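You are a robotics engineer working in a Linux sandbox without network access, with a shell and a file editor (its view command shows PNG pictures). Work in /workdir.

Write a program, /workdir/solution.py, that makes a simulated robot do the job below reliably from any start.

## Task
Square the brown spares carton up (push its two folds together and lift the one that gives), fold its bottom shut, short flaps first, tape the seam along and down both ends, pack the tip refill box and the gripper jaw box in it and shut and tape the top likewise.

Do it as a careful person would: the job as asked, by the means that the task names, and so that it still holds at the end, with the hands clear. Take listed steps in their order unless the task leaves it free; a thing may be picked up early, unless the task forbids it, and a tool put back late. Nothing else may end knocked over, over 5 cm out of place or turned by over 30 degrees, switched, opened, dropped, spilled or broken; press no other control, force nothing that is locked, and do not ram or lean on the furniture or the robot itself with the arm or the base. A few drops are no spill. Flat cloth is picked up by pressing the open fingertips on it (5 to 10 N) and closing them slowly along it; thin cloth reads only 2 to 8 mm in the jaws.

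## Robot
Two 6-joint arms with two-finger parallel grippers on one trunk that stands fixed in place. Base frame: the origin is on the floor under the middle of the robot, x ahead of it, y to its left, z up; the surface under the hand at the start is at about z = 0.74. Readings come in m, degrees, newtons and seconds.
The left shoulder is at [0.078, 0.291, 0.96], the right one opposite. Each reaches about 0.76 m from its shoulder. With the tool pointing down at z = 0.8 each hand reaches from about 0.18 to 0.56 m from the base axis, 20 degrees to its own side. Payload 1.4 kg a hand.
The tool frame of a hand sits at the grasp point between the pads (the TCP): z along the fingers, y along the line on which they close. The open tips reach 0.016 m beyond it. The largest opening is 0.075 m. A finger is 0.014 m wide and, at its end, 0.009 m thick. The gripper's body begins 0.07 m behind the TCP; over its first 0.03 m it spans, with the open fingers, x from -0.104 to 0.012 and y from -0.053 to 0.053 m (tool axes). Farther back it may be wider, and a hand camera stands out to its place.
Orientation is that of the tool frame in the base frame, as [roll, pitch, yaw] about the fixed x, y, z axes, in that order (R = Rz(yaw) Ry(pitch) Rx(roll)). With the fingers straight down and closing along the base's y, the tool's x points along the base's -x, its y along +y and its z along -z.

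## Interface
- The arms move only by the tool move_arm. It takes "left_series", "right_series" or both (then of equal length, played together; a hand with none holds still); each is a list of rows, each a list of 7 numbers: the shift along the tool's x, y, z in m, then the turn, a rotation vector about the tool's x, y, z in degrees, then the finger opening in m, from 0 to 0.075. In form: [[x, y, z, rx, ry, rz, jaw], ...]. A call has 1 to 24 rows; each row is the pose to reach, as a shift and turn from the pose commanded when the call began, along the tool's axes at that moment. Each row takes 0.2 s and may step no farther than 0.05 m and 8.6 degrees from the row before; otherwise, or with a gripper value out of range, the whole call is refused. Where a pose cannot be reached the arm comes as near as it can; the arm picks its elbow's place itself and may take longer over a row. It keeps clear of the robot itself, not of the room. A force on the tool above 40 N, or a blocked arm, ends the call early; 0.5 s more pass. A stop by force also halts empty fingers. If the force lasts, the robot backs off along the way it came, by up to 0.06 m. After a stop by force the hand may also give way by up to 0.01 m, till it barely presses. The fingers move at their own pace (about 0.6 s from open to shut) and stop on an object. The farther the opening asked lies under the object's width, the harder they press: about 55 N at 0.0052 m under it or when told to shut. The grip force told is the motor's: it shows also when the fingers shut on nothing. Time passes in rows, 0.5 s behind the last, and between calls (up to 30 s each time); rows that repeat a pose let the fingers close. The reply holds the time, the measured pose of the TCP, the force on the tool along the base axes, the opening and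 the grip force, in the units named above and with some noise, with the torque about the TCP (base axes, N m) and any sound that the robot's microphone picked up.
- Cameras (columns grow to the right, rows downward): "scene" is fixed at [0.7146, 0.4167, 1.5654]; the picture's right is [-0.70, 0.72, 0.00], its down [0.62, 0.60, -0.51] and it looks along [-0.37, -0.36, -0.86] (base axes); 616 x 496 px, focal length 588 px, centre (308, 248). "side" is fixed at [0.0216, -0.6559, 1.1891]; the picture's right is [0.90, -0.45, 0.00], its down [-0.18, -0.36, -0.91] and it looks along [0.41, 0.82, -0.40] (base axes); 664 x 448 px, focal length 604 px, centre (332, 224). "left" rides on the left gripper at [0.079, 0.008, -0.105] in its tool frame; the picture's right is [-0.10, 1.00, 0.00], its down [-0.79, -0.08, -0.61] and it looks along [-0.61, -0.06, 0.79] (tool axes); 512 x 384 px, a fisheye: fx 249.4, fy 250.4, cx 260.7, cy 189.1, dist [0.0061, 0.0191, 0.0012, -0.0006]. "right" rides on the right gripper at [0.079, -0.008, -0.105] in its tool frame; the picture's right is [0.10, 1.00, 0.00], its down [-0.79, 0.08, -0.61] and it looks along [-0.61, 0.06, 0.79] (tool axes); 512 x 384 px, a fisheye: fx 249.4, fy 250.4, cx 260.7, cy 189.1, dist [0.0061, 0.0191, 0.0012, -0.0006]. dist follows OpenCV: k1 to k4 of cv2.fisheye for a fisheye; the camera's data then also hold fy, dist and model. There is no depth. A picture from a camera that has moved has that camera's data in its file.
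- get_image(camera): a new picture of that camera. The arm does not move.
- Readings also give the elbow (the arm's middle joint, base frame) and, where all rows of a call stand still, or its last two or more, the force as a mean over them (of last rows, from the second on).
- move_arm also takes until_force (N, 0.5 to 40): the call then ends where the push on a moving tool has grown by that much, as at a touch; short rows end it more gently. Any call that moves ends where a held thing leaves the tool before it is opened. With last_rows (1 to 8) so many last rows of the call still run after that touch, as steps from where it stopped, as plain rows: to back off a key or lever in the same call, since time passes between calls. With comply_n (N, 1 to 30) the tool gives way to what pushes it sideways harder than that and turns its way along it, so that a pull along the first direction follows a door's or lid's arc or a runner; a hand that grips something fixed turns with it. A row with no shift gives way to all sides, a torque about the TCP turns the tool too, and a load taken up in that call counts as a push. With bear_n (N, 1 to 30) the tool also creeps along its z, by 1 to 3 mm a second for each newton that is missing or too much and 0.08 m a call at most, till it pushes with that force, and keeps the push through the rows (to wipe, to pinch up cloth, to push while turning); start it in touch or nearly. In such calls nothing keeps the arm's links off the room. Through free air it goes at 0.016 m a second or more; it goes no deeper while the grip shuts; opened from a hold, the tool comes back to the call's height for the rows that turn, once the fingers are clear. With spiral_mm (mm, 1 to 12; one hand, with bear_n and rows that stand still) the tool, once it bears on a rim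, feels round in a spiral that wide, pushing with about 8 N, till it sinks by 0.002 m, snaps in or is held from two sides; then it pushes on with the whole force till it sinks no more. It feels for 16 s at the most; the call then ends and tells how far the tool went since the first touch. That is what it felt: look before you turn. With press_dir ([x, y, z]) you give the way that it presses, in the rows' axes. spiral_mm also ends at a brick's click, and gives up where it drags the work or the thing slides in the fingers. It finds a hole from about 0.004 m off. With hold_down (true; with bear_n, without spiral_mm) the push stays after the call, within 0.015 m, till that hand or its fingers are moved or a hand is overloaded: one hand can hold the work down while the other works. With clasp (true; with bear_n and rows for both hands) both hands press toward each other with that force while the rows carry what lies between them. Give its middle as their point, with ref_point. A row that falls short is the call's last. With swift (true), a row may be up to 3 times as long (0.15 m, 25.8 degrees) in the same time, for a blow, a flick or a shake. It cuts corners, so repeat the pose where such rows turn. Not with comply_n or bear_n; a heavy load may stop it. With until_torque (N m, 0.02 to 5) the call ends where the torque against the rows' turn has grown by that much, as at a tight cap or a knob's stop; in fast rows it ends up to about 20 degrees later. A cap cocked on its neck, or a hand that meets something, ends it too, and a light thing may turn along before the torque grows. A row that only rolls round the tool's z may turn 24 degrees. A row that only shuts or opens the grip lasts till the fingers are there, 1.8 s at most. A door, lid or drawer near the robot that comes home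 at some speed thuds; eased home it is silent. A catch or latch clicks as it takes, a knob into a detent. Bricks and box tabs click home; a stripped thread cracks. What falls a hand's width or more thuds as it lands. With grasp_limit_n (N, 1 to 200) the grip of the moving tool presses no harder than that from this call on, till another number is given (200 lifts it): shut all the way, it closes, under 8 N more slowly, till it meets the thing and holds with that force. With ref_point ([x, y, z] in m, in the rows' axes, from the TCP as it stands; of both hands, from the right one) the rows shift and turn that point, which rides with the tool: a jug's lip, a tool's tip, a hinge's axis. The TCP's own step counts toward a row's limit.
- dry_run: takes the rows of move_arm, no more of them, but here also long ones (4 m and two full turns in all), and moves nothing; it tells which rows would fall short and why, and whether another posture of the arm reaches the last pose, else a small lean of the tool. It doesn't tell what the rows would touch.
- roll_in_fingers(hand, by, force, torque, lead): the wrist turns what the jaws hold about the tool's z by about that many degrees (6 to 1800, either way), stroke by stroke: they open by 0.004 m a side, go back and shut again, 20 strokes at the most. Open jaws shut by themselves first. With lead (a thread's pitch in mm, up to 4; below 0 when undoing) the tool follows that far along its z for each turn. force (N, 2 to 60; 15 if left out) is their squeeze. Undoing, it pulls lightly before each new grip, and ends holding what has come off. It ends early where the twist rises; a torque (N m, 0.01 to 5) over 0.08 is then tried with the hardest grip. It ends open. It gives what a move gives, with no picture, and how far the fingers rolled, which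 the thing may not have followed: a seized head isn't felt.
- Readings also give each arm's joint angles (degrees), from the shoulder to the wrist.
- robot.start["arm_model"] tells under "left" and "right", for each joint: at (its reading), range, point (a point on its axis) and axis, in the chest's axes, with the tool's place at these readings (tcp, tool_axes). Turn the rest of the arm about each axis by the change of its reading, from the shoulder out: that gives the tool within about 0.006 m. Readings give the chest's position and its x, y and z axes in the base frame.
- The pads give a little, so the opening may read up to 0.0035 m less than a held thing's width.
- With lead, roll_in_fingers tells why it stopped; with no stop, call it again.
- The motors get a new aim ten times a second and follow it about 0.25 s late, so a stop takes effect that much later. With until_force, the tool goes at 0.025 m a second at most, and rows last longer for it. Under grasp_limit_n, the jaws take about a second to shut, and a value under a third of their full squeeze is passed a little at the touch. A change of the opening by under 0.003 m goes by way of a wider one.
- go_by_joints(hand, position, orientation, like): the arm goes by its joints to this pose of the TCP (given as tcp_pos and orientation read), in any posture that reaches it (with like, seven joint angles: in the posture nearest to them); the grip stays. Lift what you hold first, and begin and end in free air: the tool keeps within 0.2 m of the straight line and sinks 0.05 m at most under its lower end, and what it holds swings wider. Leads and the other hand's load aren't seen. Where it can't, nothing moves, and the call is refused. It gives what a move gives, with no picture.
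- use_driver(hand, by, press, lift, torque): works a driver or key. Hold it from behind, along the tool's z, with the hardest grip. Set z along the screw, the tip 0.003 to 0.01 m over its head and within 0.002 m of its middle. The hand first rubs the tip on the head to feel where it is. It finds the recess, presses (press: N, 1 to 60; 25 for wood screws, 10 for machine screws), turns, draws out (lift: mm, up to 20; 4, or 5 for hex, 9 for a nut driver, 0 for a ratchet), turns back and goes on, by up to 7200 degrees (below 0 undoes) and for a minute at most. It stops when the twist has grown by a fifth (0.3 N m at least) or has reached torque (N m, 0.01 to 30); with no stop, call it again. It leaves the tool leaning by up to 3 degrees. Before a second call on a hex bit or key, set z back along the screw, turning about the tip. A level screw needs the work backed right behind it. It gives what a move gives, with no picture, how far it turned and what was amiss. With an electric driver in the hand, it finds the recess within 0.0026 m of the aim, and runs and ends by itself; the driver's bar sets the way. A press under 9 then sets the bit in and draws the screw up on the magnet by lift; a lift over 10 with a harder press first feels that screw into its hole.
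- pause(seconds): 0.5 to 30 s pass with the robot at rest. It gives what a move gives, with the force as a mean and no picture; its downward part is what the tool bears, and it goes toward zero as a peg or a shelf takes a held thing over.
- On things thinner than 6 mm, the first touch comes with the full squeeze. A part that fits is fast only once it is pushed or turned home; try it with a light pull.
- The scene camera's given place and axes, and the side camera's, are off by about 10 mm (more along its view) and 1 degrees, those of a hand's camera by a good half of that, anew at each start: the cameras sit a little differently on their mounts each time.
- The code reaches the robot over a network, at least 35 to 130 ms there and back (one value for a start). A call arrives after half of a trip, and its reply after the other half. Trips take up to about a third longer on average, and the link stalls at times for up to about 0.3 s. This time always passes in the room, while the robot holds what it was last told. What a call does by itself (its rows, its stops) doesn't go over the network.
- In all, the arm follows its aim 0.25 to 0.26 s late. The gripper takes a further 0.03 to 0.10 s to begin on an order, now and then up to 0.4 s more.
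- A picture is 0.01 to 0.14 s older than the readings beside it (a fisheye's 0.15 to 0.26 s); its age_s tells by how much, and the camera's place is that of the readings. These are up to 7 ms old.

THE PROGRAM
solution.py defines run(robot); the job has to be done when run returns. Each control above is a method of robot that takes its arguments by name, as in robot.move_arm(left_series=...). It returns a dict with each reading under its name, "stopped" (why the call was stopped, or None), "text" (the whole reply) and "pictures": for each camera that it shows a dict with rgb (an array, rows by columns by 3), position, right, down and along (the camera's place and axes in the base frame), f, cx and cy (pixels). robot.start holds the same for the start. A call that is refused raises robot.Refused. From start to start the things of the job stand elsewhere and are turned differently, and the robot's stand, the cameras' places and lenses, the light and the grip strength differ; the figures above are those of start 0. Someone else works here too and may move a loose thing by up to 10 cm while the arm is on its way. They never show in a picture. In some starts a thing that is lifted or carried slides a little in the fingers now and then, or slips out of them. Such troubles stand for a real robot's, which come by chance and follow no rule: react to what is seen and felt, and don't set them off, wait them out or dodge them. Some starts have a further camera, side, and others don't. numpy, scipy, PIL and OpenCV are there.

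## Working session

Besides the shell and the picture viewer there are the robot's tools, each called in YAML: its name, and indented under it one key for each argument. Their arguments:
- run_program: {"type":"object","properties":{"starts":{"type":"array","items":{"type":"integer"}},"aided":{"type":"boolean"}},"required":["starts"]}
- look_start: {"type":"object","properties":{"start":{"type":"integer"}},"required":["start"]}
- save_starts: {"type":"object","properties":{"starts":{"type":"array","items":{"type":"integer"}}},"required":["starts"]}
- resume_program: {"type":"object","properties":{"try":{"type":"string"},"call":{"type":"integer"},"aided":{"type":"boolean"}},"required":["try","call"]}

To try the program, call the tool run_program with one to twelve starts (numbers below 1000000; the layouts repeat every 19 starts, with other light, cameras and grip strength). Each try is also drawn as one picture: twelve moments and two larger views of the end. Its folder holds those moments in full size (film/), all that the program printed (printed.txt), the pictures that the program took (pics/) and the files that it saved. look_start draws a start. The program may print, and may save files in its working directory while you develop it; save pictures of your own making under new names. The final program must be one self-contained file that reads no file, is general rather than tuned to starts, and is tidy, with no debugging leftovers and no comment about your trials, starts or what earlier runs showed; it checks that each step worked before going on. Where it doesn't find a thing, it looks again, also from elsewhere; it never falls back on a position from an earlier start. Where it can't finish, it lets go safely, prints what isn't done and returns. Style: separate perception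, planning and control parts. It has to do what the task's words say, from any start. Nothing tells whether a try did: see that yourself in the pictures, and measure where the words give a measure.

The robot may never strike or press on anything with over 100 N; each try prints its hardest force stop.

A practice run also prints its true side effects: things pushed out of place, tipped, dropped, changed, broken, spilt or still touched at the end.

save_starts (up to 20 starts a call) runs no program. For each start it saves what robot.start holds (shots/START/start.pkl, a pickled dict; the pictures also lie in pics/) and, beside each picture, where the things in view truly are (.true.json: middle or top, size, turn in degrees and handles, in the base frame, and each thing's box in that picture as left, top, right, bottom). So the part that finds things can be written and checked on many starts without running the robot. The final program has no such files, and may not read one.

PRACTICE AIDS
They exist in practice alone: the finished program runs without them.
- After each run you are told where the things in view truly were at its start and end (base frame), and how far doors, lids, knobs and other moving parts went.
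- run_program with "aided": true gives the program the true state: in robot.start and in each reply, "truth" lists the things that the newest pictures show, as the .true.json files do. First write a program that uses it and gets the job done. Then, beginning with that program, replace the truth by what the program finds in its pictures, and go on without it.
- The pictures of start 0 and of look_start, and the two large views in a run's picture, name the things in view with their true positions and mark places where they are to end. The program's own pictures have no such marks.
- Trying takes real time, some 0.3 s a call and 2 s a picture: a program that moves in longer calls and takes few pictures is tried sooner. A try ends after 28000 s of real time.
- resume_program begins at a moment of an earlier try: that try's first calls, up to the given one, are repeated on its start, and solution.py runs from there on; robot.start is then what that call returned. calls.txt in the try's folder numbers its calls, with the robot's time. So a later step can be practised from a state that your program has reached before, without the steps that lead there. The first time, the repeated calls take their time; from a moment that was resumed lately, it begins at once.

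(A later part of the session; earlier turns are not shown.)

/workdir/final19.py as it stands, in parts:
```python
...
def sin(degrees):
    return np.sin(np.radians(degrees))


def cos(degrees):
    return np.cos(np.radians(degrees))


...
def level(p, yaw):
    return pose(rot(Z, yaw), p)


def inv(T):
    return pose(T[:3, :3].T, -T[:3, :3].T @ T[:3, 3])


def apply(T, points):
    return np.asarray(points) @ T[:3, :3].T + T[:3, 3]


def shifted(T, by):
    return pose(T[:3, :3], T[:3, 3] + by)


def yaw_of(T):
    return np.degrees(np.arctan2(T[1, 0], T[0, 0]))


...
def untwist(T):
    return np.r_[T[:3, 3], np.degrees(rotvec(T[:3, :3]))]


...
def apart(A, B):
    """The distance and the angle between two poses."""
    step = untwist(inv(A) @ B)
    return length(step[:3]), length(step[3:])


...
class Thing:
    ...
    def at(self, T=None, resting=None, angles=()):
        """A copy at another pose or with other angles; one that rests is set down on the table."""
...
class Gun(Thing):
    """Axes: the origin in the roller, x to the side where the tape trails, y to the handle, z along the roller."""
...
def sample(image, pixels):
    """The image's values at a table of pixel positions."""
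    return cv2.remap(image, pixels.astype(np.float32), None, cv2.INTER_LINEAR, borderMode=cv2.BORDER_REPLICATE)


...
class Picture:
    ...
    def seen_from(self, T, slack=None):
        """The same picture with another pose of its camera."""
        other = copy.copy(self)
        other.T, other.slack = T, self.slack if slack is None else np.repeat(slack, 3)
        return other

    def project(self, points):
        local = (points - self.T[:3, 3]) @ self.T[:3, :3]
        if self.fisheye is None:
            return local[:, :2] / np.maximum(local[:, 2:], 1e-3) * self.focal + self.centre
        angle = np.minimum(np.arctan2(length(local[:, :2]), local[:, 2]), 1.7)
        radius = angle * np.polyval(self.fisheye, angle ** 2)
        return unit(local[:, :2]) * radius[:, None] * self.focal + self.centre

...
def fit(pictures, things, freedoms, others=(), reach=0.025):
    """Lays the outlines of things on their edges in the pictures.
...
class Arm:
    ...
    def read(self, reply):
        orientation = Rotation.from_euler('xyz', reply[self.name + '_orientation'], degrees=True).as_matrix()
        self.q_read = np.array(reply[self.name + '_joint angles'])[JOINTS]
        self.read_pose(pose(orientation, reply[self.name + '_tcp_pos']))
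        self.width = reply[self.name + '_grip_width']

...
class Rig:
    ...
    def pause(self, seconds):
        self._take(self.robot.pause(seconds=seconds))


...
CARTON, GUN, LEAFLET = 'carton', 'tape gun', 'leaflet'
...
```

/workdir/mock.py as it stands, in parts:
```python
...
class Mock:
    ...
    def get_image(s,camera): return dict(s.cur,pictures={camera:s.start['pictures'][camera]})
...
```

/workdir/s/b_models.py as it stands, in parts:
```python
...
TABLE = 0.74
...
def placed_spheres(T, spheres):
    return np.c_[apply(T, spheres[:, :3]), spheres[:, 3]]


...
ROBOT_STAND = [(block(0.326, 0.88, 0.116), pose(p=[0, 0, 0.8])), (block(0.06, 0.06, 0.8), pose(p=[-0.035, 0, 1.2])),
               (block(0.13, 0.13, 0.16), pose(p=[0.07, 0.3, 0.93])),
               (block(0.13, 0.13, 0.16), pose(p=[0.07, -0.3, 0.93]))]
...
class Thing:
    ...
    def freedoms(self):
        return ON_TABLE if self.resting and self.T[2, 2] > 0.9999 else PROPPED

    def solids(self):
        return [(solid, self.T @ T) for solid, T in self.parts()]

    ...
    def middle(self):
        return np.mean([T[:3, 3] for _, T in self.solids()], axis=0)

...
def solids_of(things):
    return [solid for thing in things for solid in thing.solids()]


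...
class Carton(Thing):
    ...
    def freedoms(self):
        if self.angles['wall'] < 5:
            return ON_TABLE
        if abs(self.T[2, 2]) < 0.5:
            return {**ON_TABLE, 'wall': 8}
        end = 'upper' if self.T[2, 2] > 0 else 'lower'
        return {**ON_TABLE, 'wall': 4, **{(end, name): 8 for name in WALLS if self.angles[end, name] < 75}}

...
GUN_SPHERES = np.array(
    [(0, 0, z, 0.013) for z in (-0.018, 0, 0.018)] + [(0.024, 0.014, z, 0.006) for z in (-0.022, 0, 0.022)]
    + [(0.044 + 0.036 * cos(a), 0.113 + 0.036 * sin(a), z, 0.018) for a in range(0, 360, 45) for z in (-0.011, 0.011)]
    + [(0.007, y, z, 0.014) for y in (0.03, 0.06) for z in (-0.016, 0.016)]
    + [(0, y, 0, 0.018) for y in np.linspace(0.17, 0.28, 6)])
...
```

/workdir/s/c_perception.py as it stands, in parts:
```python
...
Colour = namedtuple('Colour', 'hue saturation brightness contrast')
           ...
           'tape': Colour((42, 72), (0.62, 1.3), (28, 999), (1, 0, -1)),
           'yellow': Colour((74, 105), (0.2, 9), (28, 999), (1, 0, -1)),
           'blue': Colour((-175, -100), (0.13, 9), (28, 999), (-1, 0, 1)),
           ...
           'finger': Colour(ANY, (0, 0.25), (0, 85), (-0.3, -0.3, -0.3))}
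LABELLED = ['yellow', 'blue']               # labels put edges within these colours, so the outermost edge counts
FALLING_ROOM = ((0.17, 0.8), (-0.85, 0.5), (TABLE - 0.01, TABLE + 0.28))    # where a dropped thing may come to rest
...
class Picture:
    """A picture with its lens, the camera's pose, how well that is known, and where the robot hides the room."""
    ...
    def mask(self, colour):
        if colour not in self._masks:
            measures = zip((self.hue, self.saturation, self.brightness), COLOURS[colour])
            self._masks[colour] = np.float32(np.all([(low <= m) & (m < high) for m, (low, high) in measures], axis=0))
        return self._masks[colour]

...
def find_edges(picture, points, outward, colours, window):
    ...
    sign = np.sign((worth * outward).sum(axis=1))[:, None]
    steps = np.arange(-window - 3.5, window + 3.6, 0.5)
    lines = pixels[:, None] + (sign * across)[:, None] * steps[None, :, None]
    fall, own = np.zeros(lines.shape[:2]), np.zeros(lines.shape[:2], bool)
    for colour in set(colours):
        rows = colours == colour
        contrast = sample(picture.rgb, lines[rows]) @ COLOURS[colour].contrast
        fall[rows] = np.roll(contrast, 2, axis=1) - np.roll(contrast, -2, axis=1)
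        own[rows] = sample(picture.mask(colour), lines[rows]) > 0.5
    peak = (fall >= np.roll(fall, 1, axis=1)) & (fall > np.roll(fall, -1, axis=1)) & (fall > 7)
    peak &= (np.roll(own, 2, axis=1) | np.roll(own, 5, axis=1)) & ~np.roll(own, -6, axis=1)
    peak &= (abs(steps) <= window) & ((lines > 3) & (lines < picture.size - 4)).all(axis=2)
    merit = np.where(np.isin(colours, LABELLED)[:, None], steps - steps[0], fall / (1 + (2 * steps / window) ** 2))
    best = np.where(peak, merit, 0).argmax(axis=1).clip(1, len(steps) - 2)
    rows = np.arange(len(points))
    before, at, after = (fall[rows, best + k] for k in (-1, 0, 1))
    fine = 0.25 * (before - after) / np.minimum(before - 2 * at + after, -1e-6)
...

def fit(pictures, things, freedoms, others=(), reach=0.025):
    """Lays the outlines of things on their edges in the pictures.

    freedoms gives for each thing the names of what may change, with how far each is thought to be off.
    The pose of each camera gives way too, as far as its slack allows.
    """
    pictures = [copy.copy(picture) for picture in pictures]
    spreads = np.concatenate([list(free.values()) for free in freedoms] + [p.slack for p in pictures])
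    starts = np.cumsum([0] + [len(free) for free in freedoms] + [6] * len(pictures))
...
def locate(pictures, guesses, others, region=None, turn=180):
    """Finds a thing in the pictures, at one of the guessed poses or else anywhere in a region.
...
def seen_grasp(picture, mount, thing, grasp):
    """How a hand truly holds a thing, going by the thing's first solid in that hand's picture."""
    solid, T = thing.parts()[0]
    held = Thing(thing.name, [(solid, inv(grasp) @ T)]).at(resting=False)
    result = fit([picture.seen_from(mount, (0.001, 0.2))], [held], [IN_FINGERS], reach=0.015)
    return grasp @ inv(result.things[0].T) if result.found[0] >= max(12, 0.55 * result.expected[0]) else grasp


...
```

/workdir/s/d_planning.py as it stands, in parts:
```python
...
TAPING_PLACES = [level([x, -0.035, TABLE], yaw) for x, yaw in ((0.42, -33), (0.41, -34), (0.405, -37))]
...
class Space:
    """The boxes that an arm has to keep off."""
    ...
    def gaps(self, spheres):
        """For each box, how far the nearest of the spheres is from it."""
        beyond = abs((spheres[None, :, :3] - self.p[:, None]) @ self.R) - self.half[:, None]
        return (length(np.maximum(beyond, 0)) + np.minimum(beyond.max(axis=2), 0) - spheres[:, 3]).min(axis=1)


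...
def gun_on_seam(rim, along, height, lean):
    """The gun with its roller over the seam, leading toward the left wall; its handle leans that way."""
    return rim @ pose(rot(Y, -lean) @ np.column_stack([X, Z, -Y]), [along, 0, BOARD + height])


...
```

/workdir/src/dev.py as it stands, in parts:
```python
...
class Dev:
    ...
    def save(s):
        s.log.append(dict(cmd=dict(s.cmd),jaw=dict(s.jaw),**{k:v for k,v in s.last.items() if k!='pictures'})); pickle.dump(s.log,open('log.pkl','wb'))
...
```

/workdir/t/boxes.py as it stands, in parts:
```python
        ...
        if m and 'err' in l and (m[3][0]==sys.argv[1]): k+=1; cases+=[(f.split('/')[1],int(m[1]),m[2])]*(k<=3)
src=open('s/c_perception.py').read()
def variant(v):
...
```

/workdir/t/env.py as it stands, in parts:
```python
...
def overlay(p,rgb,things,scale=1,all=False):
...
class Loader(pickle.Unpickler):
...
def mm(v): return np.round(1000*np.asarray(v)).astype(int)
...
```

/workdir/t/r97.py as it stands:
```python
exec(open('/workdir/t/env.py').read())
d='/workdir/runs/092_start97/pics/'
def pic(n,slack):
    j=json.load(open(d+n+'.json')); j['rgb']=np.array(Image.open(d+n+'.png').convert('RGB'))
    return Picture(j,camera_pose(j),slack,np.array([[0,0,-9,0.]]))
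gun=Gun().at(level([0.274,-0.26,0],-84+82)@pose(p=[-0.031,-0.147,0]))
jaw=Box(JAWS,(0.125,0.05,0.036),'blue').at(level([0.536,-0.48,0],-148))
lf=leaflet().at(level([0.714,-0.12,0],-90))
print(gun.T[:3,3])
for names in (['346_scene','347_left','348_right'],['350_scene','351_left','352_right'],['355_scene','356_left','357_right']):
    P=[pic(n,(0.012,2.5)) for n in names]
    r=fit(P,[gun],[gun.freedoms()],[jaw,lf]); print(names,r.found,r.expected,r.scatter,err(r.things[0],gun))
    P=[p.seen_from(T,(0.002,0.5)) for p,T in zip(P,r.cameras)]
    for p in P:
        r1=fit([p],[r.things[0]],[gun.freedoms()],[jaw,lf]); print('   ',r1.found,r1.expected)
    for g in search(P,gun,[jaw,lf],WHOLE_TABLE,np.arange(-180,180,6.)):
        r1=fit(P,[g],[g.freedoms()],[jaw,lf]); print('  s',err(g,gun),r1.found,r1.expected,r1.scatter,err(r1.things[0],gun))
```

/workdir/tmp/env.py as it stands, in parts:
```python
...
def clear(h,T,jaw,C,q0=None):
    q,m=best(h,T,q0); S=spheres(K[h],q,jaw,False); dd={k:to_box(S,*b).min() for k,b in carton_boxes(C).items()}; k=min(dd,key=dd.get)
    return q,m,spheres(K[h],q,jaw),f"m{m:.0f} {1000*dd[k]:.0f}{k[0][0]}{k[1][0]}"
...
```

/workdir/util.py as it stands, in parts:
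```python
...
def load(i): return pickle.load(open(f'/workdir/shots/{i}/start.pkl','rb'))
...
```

View /workdir/tmp/b.png

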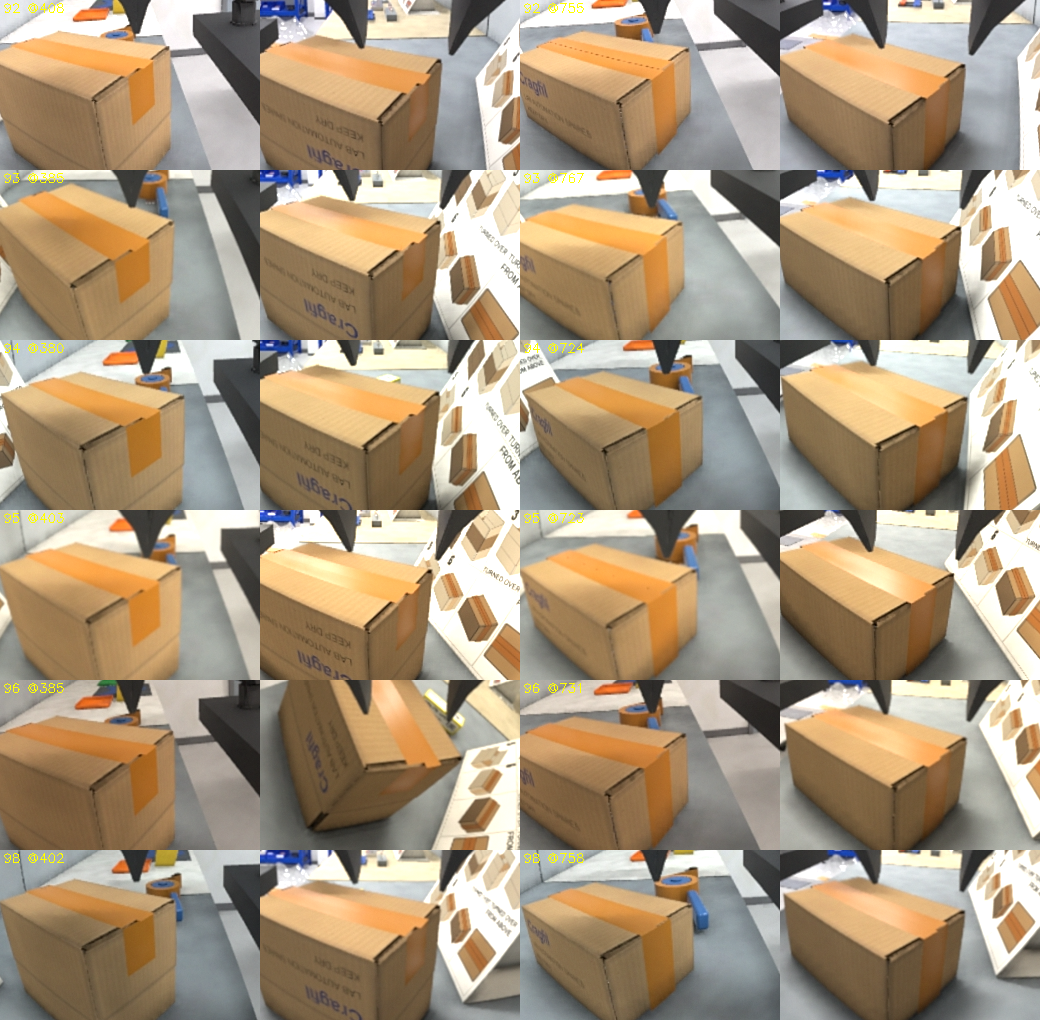

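View /workdir/tmp/c.png

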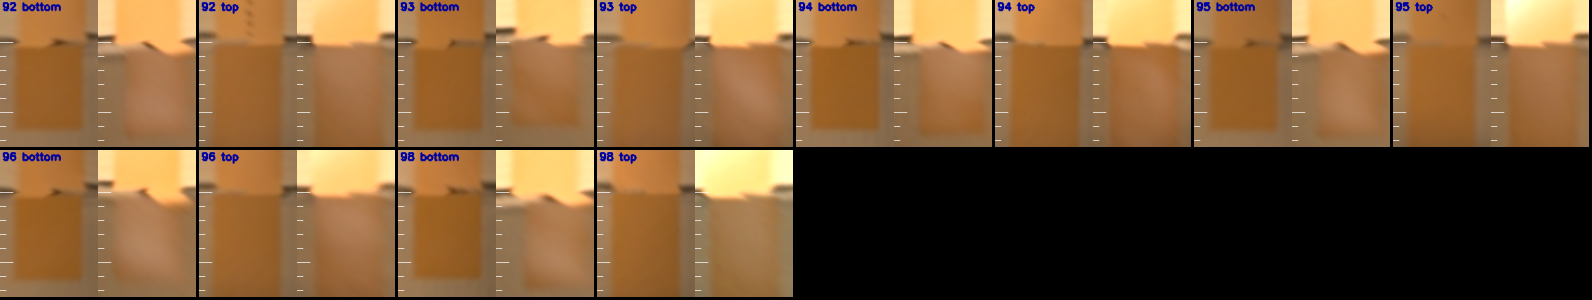

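```bash
cd /workdir && export OMP_NUM_THREADS=1; cat >> t/r97.py <<'E'
ims=[]
for names in (['346_scene','347_left','348_right'],['355_scene','356_left','357_right']):
    P=[pic(n,(0.012,2.5)) for n in names]
    r=fit(P,[gun],[gun.freedoms()],[jaw,lf])
    for p,T in zip(P,r.cameras):
        p=p.seen_from(T); im=overlay(p,np.clip(p.rgb,0,255).astype(np.uint8),[r.things[0]],3)
        c=(p.project(r.things[0].middle()[None]+[0,0.04,0])[0]*3).astype(int)
        im=np.pad(im,((300,300),(300,300),(0,0)))[c[1]+50:c[1]+550,c[0]+50:c[0]+550]; ims.append(im)
        roll=r.things[0].solids()[0][1]
        pts=apply(roll,np.array([[0.047*cos(a),0.047*sin(a),0.0247] for a in range(0,360,45)]))
        px=p.project(pts)[None]
        print(p.gains,'hue',sample(p.hue,px)[0].round(),'sat',(100*sample(p.saturation,px)[0]).round(),'br',sample(p.brightness,px)[0].round())
Image.fromarray(np.vstack([np.hstack(ims[:3]),np.hstack(ims[3:])])).save('/workdir/tmp/a.png')
# gun against leaflet and hand against carton at the start of the strip
for place in TAPING_PLACES+[level([0.434,-0.021,TABLE],-28),level([0.44,-0.03,TABLE],-31)]:
  for h in (-0.01,-0.03,-0.046,-0.06):
    G=gun_on_seam(shifted(place,0.165*Z),0.135,h,-5); G2=gun_on_seam(shifted(place,0.105*Z),0.135,h,-5)
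    print(mm(place[:2,3]),round(yaw_of(place)),h,[mm(Space(solids_of([lf])).gaps(placed_spheres(g,GUN_SPHERES))[:-len(ROBOT_STAND)-1].min()) for g in (G,G2)])
E
python3 t/r97.py | tail -28; sed -n 213,283p s/b_models.py; sed -n 40,58p s/d_planning.py; sed -n 450,487p s/f_job.py
```

```text
  s 12,-34,0 [183] [278.] 0.002759444191552808 11,-5,1
  s 37,-4,6 [183] [278.] 0.0027586571725904526 11,-5,1
[1.1 1.  1. ] hue [44. 47. 48. 49. 50. 49. 49. 50.] sat [38. 40. 44. 51. 56. 53. 54. 52.] br [185. 181. 169. 163. 158. 159. 160. 168.]
[1.1 1.1 1. ] hue [52. 52. 48. 48. 50. 43. 23. 57.] sat [39. 38. 58. 56. 61. 46. 26. 56.] br [ 81. 147. 157. 159. 164. 147. 138.  52.]
[1.2 1.2 1.2] hue [51. 45. 36. 36. 45. 51. 53. 53.] sat [55. 36. 23. 22. 36. 60. 68. 64.] br [182. 202. 226. 220. 185. 169. 164. 171.]
[1.1 1.1 1.1] hue [45. 46. 44. 45. 47. 48. 49. 49.] sat [40. 47. 44. 46. 53. 52. 54. 51.] br [181. 161. 149. 153. 158. 164. 165. 174.]
[1.3 1.3 1.2] hue [60. 60. 59. 60. 60. 58. 59. 59.] sat [94. 95. 92. 93. 93. 86. 86. 91.] br [177. 164. 149. 149. 161. 172. 174. 180.]
[1.3 1.2 1.2] hue [50. 45. 43. 42. 42. 50. 53. 52.] sat [56. 38. 39. 34. 35. 58. 66. 64.] br [205. 210. 192. 202. 214. 197. 194. 201.]
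[420 -35] -33 -0.01 [np.int64(113), np.int64(83)]
[420 -35] -33 -0.03 [np.int64(103), np.int64(73)]
[420 -35] -33 -0.046 [np.int64(95), np.int64(65)]
[420 -35] -33 -0.06 [np.int64(88), np.int64(58)]
[410 -35] -34 -0.01 [np.int64(123), np.int64(93)]
[410 -35] -34 -0.03 [np.int64(113), np.int64(83)]
[410 -35] -34 -0.046 [np.int64(105), np.int64(75)]
[410 -35] -34 -0.06 [np.int64(98), np.int64(68)]
[405 -35] -37 -0.01 [np.int64(133), np.int64(103)]
[405 -35] -37 -0.03 [np.int64(123), np.int64(93)]
[405 -35] -37 -0.046 [np.int64(115), np.int64(85)]
[405 -35] -37 -0.06 [np.int64(108), np.int64(78)]
[434 -21] -28 -0.01 [np.int64(93), np.int64(63)]
[434 -21] -28 -0.03 [np.int64(83), np.int64(53)]
[434 -21] -28 -0.046 [np.int64(75), np.int64(45)]
[434 -21] -28 -0.06 [np.int64(68), np.int64(38)]
[440 -30] -31 -0.01 [np.int64(92), np.int64(62)]
[440 -30] -31 -0.03 [np.int64(82), np.int64(52)]
[440 -30] -31 -0.046 [np.int64(74), np.int64(44)]
[440 -30] -31 -0.06 [np.int64(67), np.int64(37)]


LONG, WIDE, BOARD, FLAP, SLOT = 0.21, 0.14, 0.0039, 0.0712, 0.003
WALLS = ('front', 'right', 'back', 'left')
HINGE = {'front': 0.0507, 'back': 0.0507, 'left': 0.0468, 'right': 0.0468}
ENDS = {'upper': 1, 'lower': -1}
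FACING = {'front': 'back', 'back': 'front', 'left': 'left', 'right': 'right', 'upper': 'lower', 'lower': 'upper'}
LYING = pose(rot(X, 90))


class Carton(Thing):
    """Axes: x along the long walls to the right wall, y from the front to the back wall, z to the upper end.

    The angle 'wall' lies between the front and the left wall. A flap's angle is 0 in line with its wall
    and 90 when shut. The flat carton lies on its front wall, with the upper end toward the robot.
    """

    def __init__(self):
        super().__init__('carton', None, level(NONE, -90) @ LYING)
        self.angles = {'wall': 2.0, **{flap: 0.0 for flap in product(ENDS, WALLS)}}

    def parts(self):
        across = X * cos(self.angles['wall']) + Y * sin(self.angles['wall'])
        walls = {'front': (-across * WIDE / 2, X, -Y, LONG), 'back': (across * WIDE / 2, X, Y, LONG),
                 'left': (-X * LONG / 2, across, skew(Z) @ across, WIDE),
                 'right': (X * LONG / 2, across, -skew(Z) @ across, WIDE)}
        parts = []
        for name, (middle, along, out, width) in walls.items():
            parts.append((block(width, 2 * HINGE[name], BOARD, 'card'),
                          pose(axes(out, along), middle + out * BOARD / 2)))
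            for end, sign in ENDS.items():
                fold = self.angles[end, name]
                reach = sign * Z * cos(fold) - out * sin(fold)
                face = out * cos(fold) + sign * Z * sin(fold)
                centre = middle + sign * Z * HINGE[name] + reach * FLAP / 2 + face * BOARD / 2
                parts.append((block(width - 2 * SLOT, FLAP, BOARD, 'card'), pose(axes(face, along), centre)))
        return parts

    def freedoms(self):
        if self.angles['wall'] < 5:
            return ON_TABLE
        if abs(self.T[2, 2]) < 0.5:
            return {**ON_TABLE, 'wall': 8}
        end = 'upper' if self.T[2, 2] > 0 else 'lower'
        return {**ON_TABLE, 'wall': 4, **{(end, name): 8 for name in WALLS if self.angles[end, name] < 75}}

    def flap(self, name):
        return self.angles['upper', name]

    def laid(self, footing, wall):
        """A copy that lies on a footing with its walls at this angle."""
        return self.at(footing @ pose(p=X * cos(wall) * WIDE / 2) @ LYING, angles={'wall': wall})

    def folded(self, **flaps):
        """A copy with the named upper flaps at other angles."""
        return self.at(angles={('upper', name): angle for name, angle in flaps.items()})

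    def renamed(self):
        """The same carton with upper and lower, and front and back, exchanged."""
        angles = {(FACING[end], FACING[name]): self.angles[end, name] for end, name in product(ENDS, WALLS)}
        return self.at(self.T @ pose(rot(X, 180)), angles={'wall': 180 - self.angles['wall'], **angles})

    def footing(self):
        """Of a lying carton: a level frame on the table under the middle of the front wall."""
        middle = self.T[:3, 3] - self.T[:3, 0] * cos(self.angles['wall']) * WIDE / 2
        return level([*middle[:2], TABLE], yaw_of(self.T))

    def rim(self):
        """Of a standing carton: a level frame on its axis at the height of the upper long hinges."""
        return level(self.T[:3, 3] + Z * HINGE['front'], yaw_of(self.T))

class Space:
    """The boxes that an arm has to keep off."""

    def __init__(self, solids):
        self.solids, solids = solids, [*solids, *ROBOT_STAND, TABLE_TOP]
        self.R = np.array([T[:3, :3] for _, T in solids])
        self.p = np.array([T[:3, 3] for _, T in solids])
        self.half = np.array([solid.half for solid, _ in solids])

    def gaps(self, spheres):
        """For each box, how far the nearest of the spheres is from it."""
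        beyond = abs((spheres[None, :, :3] - self.p[:, None]) @ self.R) - self.half[:, None]
        return (length(np.maximum(beyond, 0)) + np.minimum(beyond.max(axis=2), 0) - spheres[:, 3]).min(axis=1)


def gap_between(these, those):
    """How far the spheres of two arms are apart, beyond what the robot itself keeps between them."""
    return (length(these[:, None, :3] - those[None, :, :3]) - these[:, 3:] - those[:, 3]).min() - 0.035

        self.find(CARTON)

    def bring(self, place, *leeway):
        """Carries the carton to a place, in stages that the hands can follow."""
        for _ in range(5):
            if near(self.carton.T, place, *leeway):
                return
            start = level([*self.carton.T[:2, 3], TABLE], yaw_of(self.carton.T))
            shift, turn = apart(start, place)
            self.carry(between(start, place, 1 / np.ceil(max(shift / 0.11, turn / 33))))
        raise Interrupted('the carton does not stay where it is put')

    def carry(self, goal):
        aims, rig = carrying(self.arms, self.carton, goal), self.rig
        self.approach(*aims(0, 0.02, 0.025))
        self.expect(self.carton.moved(goal))
        rig.move(*aims(0, 0, 0.02))
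        rig.move_both([aims(0), aims(0, squeeze=5)], speed=0.04)
        rig.move_both([aims(share, 0.012, squeeze=5) for share in np.linspace(0, 1, 4)], speed=0.07, turn=3)
        rig.move_both([aims(1, -0.002, squeeze=5), aims(1)], speed=0.04)
        rig.move_both([aims(1, 0, 0.02), aims(1, 0.02, 0.025)], speed=0.1)
        self.find(CARTON)

    def swing(self, goal):
        """Slides the standing carton to a place by its upright back flap."""
        start, rig = self.carton.rim(), self.rig
        end = shifted(goal, (start[2, 3] - TABLE) * Z)
        self.approach(pinching(start, 'left', 0.05, 0.05), at_rest('right'))
        self.expect(self.carton.at(goal))
        rig.move(pinching(start, 'left', 0, 0.05), speed=0.08)
        rig.settle('left')
        rig.move(pinching(start, 'left', 0, 0), rows=5)
        rig.move([pinching(between(start, end, k / 5), 'left', 0, 0) for k in range(1, 6)], speed=0.08, turn=4)
        rig.settle('left')
        rig.move(pinching(end, 'left', 0, 0.05), rows=4)
        rig.move(pinching(end, 'left', 0.05, 0.05))
        self.find(CARTON)
```

View /workdir/tmp/a.png

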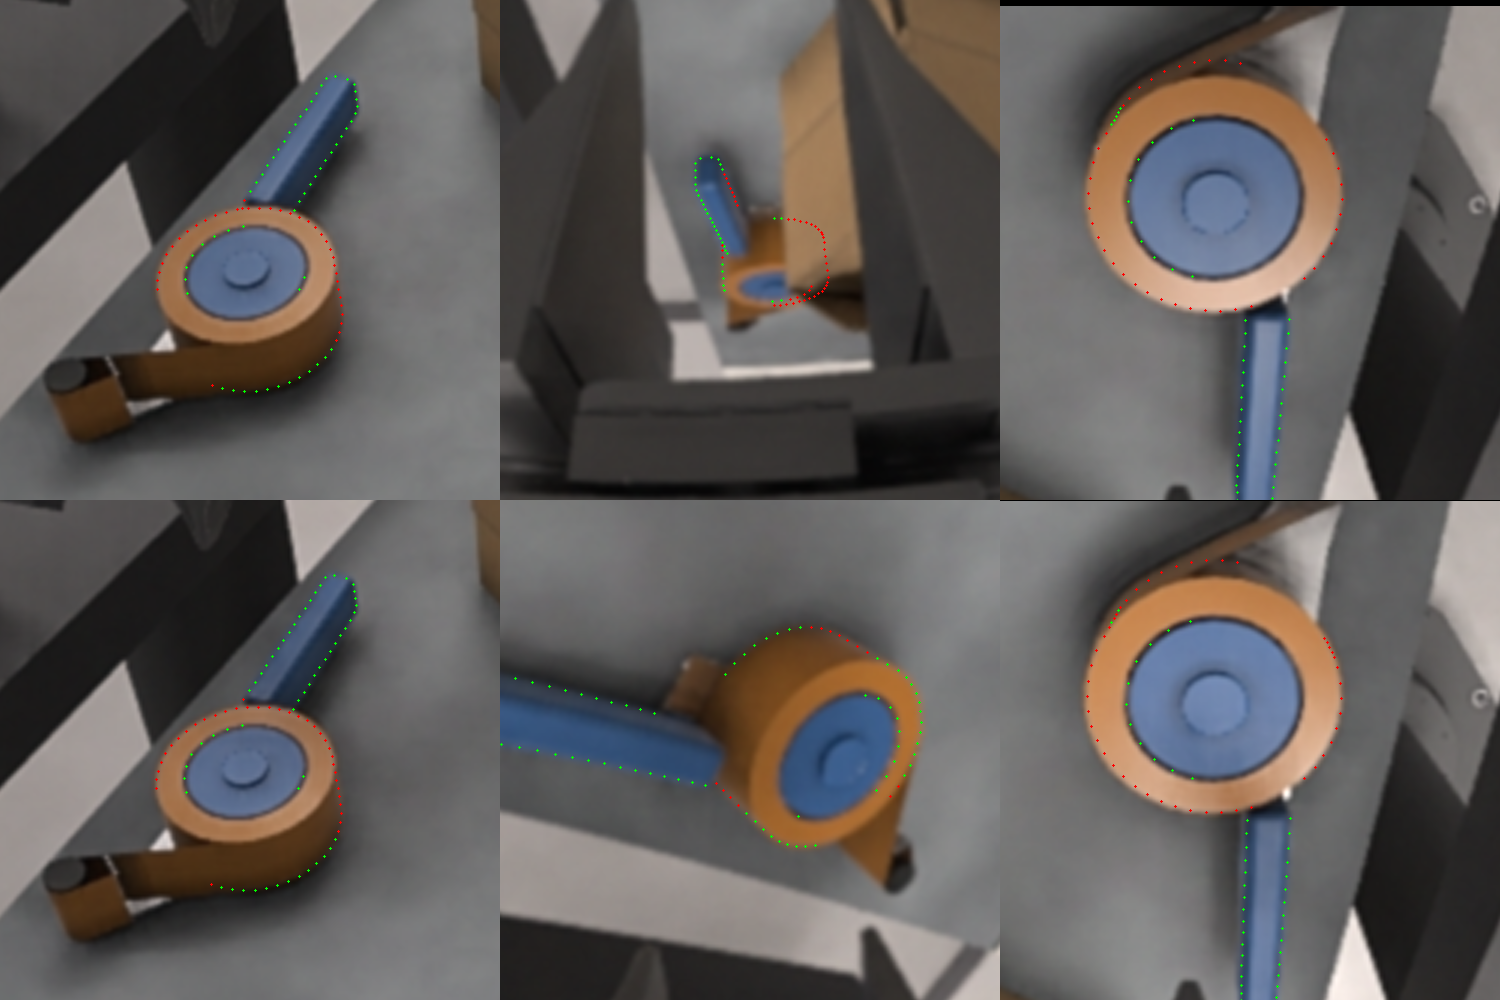

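```bash
cd /workdir && export OMP_NUM_THREADS=1; nproc; python3 - <<'E'
import re
p='s/c_perception.py'; s=open(p).read()
s=s.replace("""           'yellow': Colour((74, 105)""","""           'glaring tape': Colour((36, 72), (0.28, 1.3), (28, 999), (1, 0, -1)),
           'yellow': Colour((74, 105)""")
s=s.replace("""LABELLED = ['yellow', 'blue']  ""","""AT_EDGES = {'tape': 'glaring tape'}         # an edge counts even where glare has paled the colour within it
LABELLED = ['yellow', 'blue']  """)
s=s.replace("own[rows] = sample(picture.mask(colour), lines[rows]) > 0.5","own[rows] = sample(picture.mask(AT_EDGES.get(colour, colour)), lines[rows]) > 0.5")
open(p,'w').write(s)
E
diff s/c_perception.py s_bak19/c_perception.py; python3 t/r97.py | head -22
cat > t/reg.py <<'E'
exec(open('/workdir/t/env.py').read())
from multiprocessing import Pool
def one(f):
    try:
        D=Loader(open(f,'rb')).load()
        if D['thing'].name!=GUN: return None
        P=[Picture(*a[:4],list(np.reshape(a[4],(-1,3))) if len(a)>4 else ()) for a in D['pictures']]
        out=[]
        for m in ({}, {'tape':'glaring tape'}):
            AT_EDGES.clear(); AT_EDGES.update(m)
            if 'mount' in D:
                g=seen_grasp(P[0],D['mount'],Gun(),D['grasp']); out.append(('grasp' if g is not D['grasp'] else 'none',untwist(inv(g)@D['grasp'])*[1e3,1e3,1e3,1,1,1],0)); continue
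            gs=[Gun().at(g.T,g.resting) for g in D['guesses']]
            t,v=locate(P,gs,D['others'],*D['more'])
            r=fit(P,[t],[t.freedoms()],D['others'],0.005)
            e=np.array(apart(t.at(resting=False).T,D['true'].T))*[1e3,1] if D.get('true') else np.array([-1,-1.])
            out.append((v,e,round(100*r.found[0]/max(1,r.expected[0]))))
        return f[14:],out
    except Exception as e: return f[14:],repr(e)[:80]
F=[f for d in sorted(glob.glob('/workdir/runs/0[6-9]*'),reverse=True) for f in sorted(glob.glob(d+'/look*.pkl'))]
print(len(F),flush=True)
with Pool(int(sys.argv[1])) as pool:
    for r in pool.imap_unordered(one,F,4):
        if r: print(*r,flush=True)
E
(timeout 420 nice python3 t/reg.py 3 > tmp/reg.txt 2>&1 &)
cat > solution.py <<'E'
import cv2
def run(robot):
    print(robot.start['text'])
    for t in robot.start.get('truth', ()): print(t['name'], t['centre'], t.get('yaw'), t.get('now'), t.get('handles'))
    for c in robot.start['pictures']: print(c)
    for c in ('scene', 'left', 'right', 'side'):
        try: r = robot.get_image(camera=c)
        except robot.Refused: continue
        for t in r.get('truth', ()):
            if 'gun' in t['name'] or t['name'] == 'brown spares carton': print(c, t['name'], t['centre'], t.get('yaw'), t.get('handles'))
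    print(robot.pause(seconds=1)['text'])
E
```

```text
1
13d12
<            'glaring tape': Colour((36, 72), (0.28, 1.3), (28, 999), (1, 0, -1)),
18d16
< AT_EDGES = {'tape': 'glaring tape'}         # an edge counts even where glare has paled the colour within it
188c186
<         own[rows] = sample(picture.mask(AT_EDGES.get(colour, colour)), lines[rows]) > 0.5
---
>         own[rows] = sample(picture.mask(colour), lines[rows]) > 0.5
[ 0.2 -0.4  0.8]
['346_scene', '347_left', '348_right'] [207] [269.] 0.011523900774917674 17,3,1
    [92] [95.]
    [37] [81.]
    [77] [93.]
  s 12,6,0 [207] [269.] 0.0031431508038122532 17,4,1
  s 42,-4,6 [206] [269.] 0.003146439761657682 17,3,1
  s 12,-24,0 [207] [269.] 0.0031419731730021874 17,3,1
['350_scene', '351_left', '352_right'] [233] [258.] 0.010423256746100139 13,-1,1
    [92] [94.]
    [66] [71.]
    [77] [93.]
  s 7,1,0 [234] [258.] 0.0025404294071234407 13,-1,1
  s 12,-29,0 [234] [258.] 0.002541127156671331 13,-1,1
  s 37,1,6 [235] [258.] 0.0025414964397688328 13,-1,1
['355_scene', '356_left', '357_right'] [260] [276.] 0.010649166031939007 12,-3,1
    [91] [94.]
    [85] [89.]
    [85] [93.]
  s 7,-4,0 [260] [276.] 0.002623877483743013 11,-3,1
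  s 7,-34,0 [261] [276.] 0.002625753151056962 11,-3,1
  s 37,-9,6 [261] [276.] 0.002624124409050653 12,-3,1
```

resume_program:
  try: "092_start97"
  call: 266
  aided: true

```text
start 97: the program crashed; ended at 460 s after 0 calls; force stops 0; side effects: spares back bottom is still touched; spares front bottom is still touched; spares gun is still touched; spares gun does not stay where it was left; picture: runs/093_start97/film.png
truly, at the start (base frame, m): tip refill box middle [0.485, 0.206, 0.761], turned -52.0 degrees; brown spares carton inside top [0.345, -0.05, 0.813], turned -90.0 degrees; gripper jaw box middle [0.536, -0.48, 0.758], turned -148.0 degrees; brown spares carton left bottom flap middle [0.308, -0.015, 0.748], turned to 0.0 degrees (shut 90.0, open 0.0); brown spares carton left wall middle [0.39, -0.015, 0.748], turned to 2.0 degrees (shut 90.0, open 0.0); blue tape gun middle [0.33, -0.479, 0.769], turned -82.0 degrees; brown spares carton front bottom flap middle [0.304, -0.05, 0.742], turned to 0.0 degrees (shut 90.0, open 0.0); brown spares carton left top flap middle [0.472, -0.015, 0.748], turned to 0.0 degrees (shut 90.0, open 0.0); brown spares carton front top flap middle [0.476, -0.05, 0.742], turned to 0.0 degrees (shut 90.0, open 0.0); brown spares carton back bottom flap middle [0.304, -0.19, 0.751], turned to 0.0 degrees (shut 90.0, open 0.0); brown spares carton back wall middle [0.39, -0.19, 0.751], turned to 178.0 degrees (shut 90.0, open 0.0); brown spares carton right bottom flap middle [0.308, -0.225, 0.744], turned to -0.0 degrees (shut 90.0, open 0.0); brown spares carton back top flap middle [0.476, -0.19, 0.751], turned to 0.0 degrees (shut 90.0, open 0.0); brown spares carton right wall middle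 [0.39, -0.225, 0.744], turned to 2.0 degrees (shut 90.0, open 0.0); brown spares carton right top flap middle [0.472, -0.225, 0.744], turned to -0.0 degrees (shut 90.0, open 0.0); leaflet middle [0.714, -0.12, 0.873], turned -90.0 degrees
truly, at the end (base frame, m): brown spares carton middle [0.405, -0.086, 0.861], turned -29.0 degrees; tip refill box middle [0.43, 0.392, 0.761], turned -51.0 degrees; brown spares carton inside top [0.439, -0.024, 0.906], turned -29.0 degrees; gripper jaw box middle [0.536, -0.48, 0.758], turned -148.0 degrees; brown spares carton left bottom flap middle [0.379, 0.008, 0.905], turned to 94.8 degrees (shut 90.0, open 0.0); blue tape gun middle [0.598, -0.108, 0.984], turned -111.0 degrees; brown spares carton front bottom flap middle [0.422, -0.055, 0.913], turned to 88.4 degrees (shut 90.0, open 0.0); brown spares carton back bottom flap middle [0.463, 0.005, 0.913], turned to 88.7 degrees (shut 90.0, open 0.0); brown spares carton left wall middle [0.349, 0.027, 0.861], turned to 87.2 degrees (shut 90.0, open 0.0); brown spares carton back wall middle [0.48, 0.036, 0.861], turned to 92.8 degrees (shut 90.0, open 0.0); brown spares carton right bottom flap middle [0.505, -0.058, 0.905], turned to 95.2 degrees (shut 90.0, open 0.0); brown spares carton left top flap middle [0.349, 0.027, 0.779], turned to 0.0 degrees (shut 90.0, open 0.0); brown spares carton right wall middle [0.536, -0.077, 0.861], turned to 87.2 degrees (shut 90.0, open 0.0); brown spares carton front top flap middle [0.405, -0.086, 0.775], turned to 1.3 degrees (shut 90.0, open 0.0); brown spares carton back top flap middle [0.48, 0.035, 0.775], turned to 1.6 degrees (shut 90.0, open 0.0); brown spares carton right top flap middle [0.536, -0.077, 0.779], turned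 to 0.1 degrees (shut 90.0, open 0.0)
truly, parts that move: brown spares carton left bottom flap turns from 90 (shut) to 0 (open) degrees: 0 at the start, 0 to 159.5 on the way, 94.8 at the end; brown spares carton left wall turns from 90 (shut) to 0 (open) degrees: 2 at the start, 2 to 135 on the way, 87.2 at the end; brown spares carton front bottom flap turns from 90 (shut) to 0 (open) degrees: 0 at the start, 0 to 90.5 on the way, 88.4 at the end; brown spares carton left top flap turns from 90 (shut) to 0 (open) degrees: 0 at the start, 0 to 0 on the way, 0 at the end; brown spares carton front top flap turns from 90 (shut) to 0 (open) degrees: 0 at the start, -2.3 to 3.9 on the way, 1.3 at the end; brown spares carton back bottom flap turns from 90 (shut) to 0 (open) degrees: 0 at the start, -0.3 to 90.5 on the way, 88.7 at the end; brown spares carton back wall turns from 90 (shut) to 0 (open) degrees: 178 at the start, 45 to 178 on the way, 92.8 at the end; brown spares carton right bottom flap turns from 90 (shut) to 0 (open) degrees: -0 at the start, -0 to 160.2 on the way, 95.2 at the end
t: 460.3
left_tcp_pos: [0.3871, 0.0006, 0.9362]
left_orientation: [179.3, 26.1, 148.5]
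left_ft_force: [-1.0, -0.2, 5.3]
left_moment: [0.05, 0.0, 0.0]
left_grip_width: 0.0369
left_finger_force: 0.0
left_joint angles: [43.6, 24.3, 0.0, 86.1, 44.2, 95.9, 10.9]
left_elbow: [0.1538, 0.2097, 1.2023]
right_tcp_pos: [0.5759, -0.092, 1.0481]
right_orientation: [-147.3, 78.2, -86.0]
right_ft_force: [0.4, 0.3, -3.9]
right_moment: [0.09, 0.01, 0.01]
right_grip_width: 0.0217
right_finger_force: 59.0
right_joint angles: [9.6, 23.6, 0.0, 94.4, -12.5, 40.0, -18.4]
right_elbow: [0.1851, -0.2796, 1.2014]
right joints allow a turn about the tool's z of: [130.0, -100.0]
chest position: [-0.0001, 0.0, 0.9598]
chest axes: [[1.0, 0.0, 0.0001], [0.0, 1.0, 0.0], [-0.0001, 0.0, 1.0]]
stops so far: 3
stopped in row 7 (right hand): the arm was blocked; the commanded pose is now the measured one
tip refill box [0.43, 0.392, 0.761] -51.0 None None
Traceback (most recent call last):
  File "solution.py", line 4, in run
    for t in robot.start.get('truth', ()): print(t['name'], t['centre'], t.get('yaw'), t.get('now'), t.get('handles'))
                                                            ~^^^^^^^^^^
KeyError: 'centre'
```

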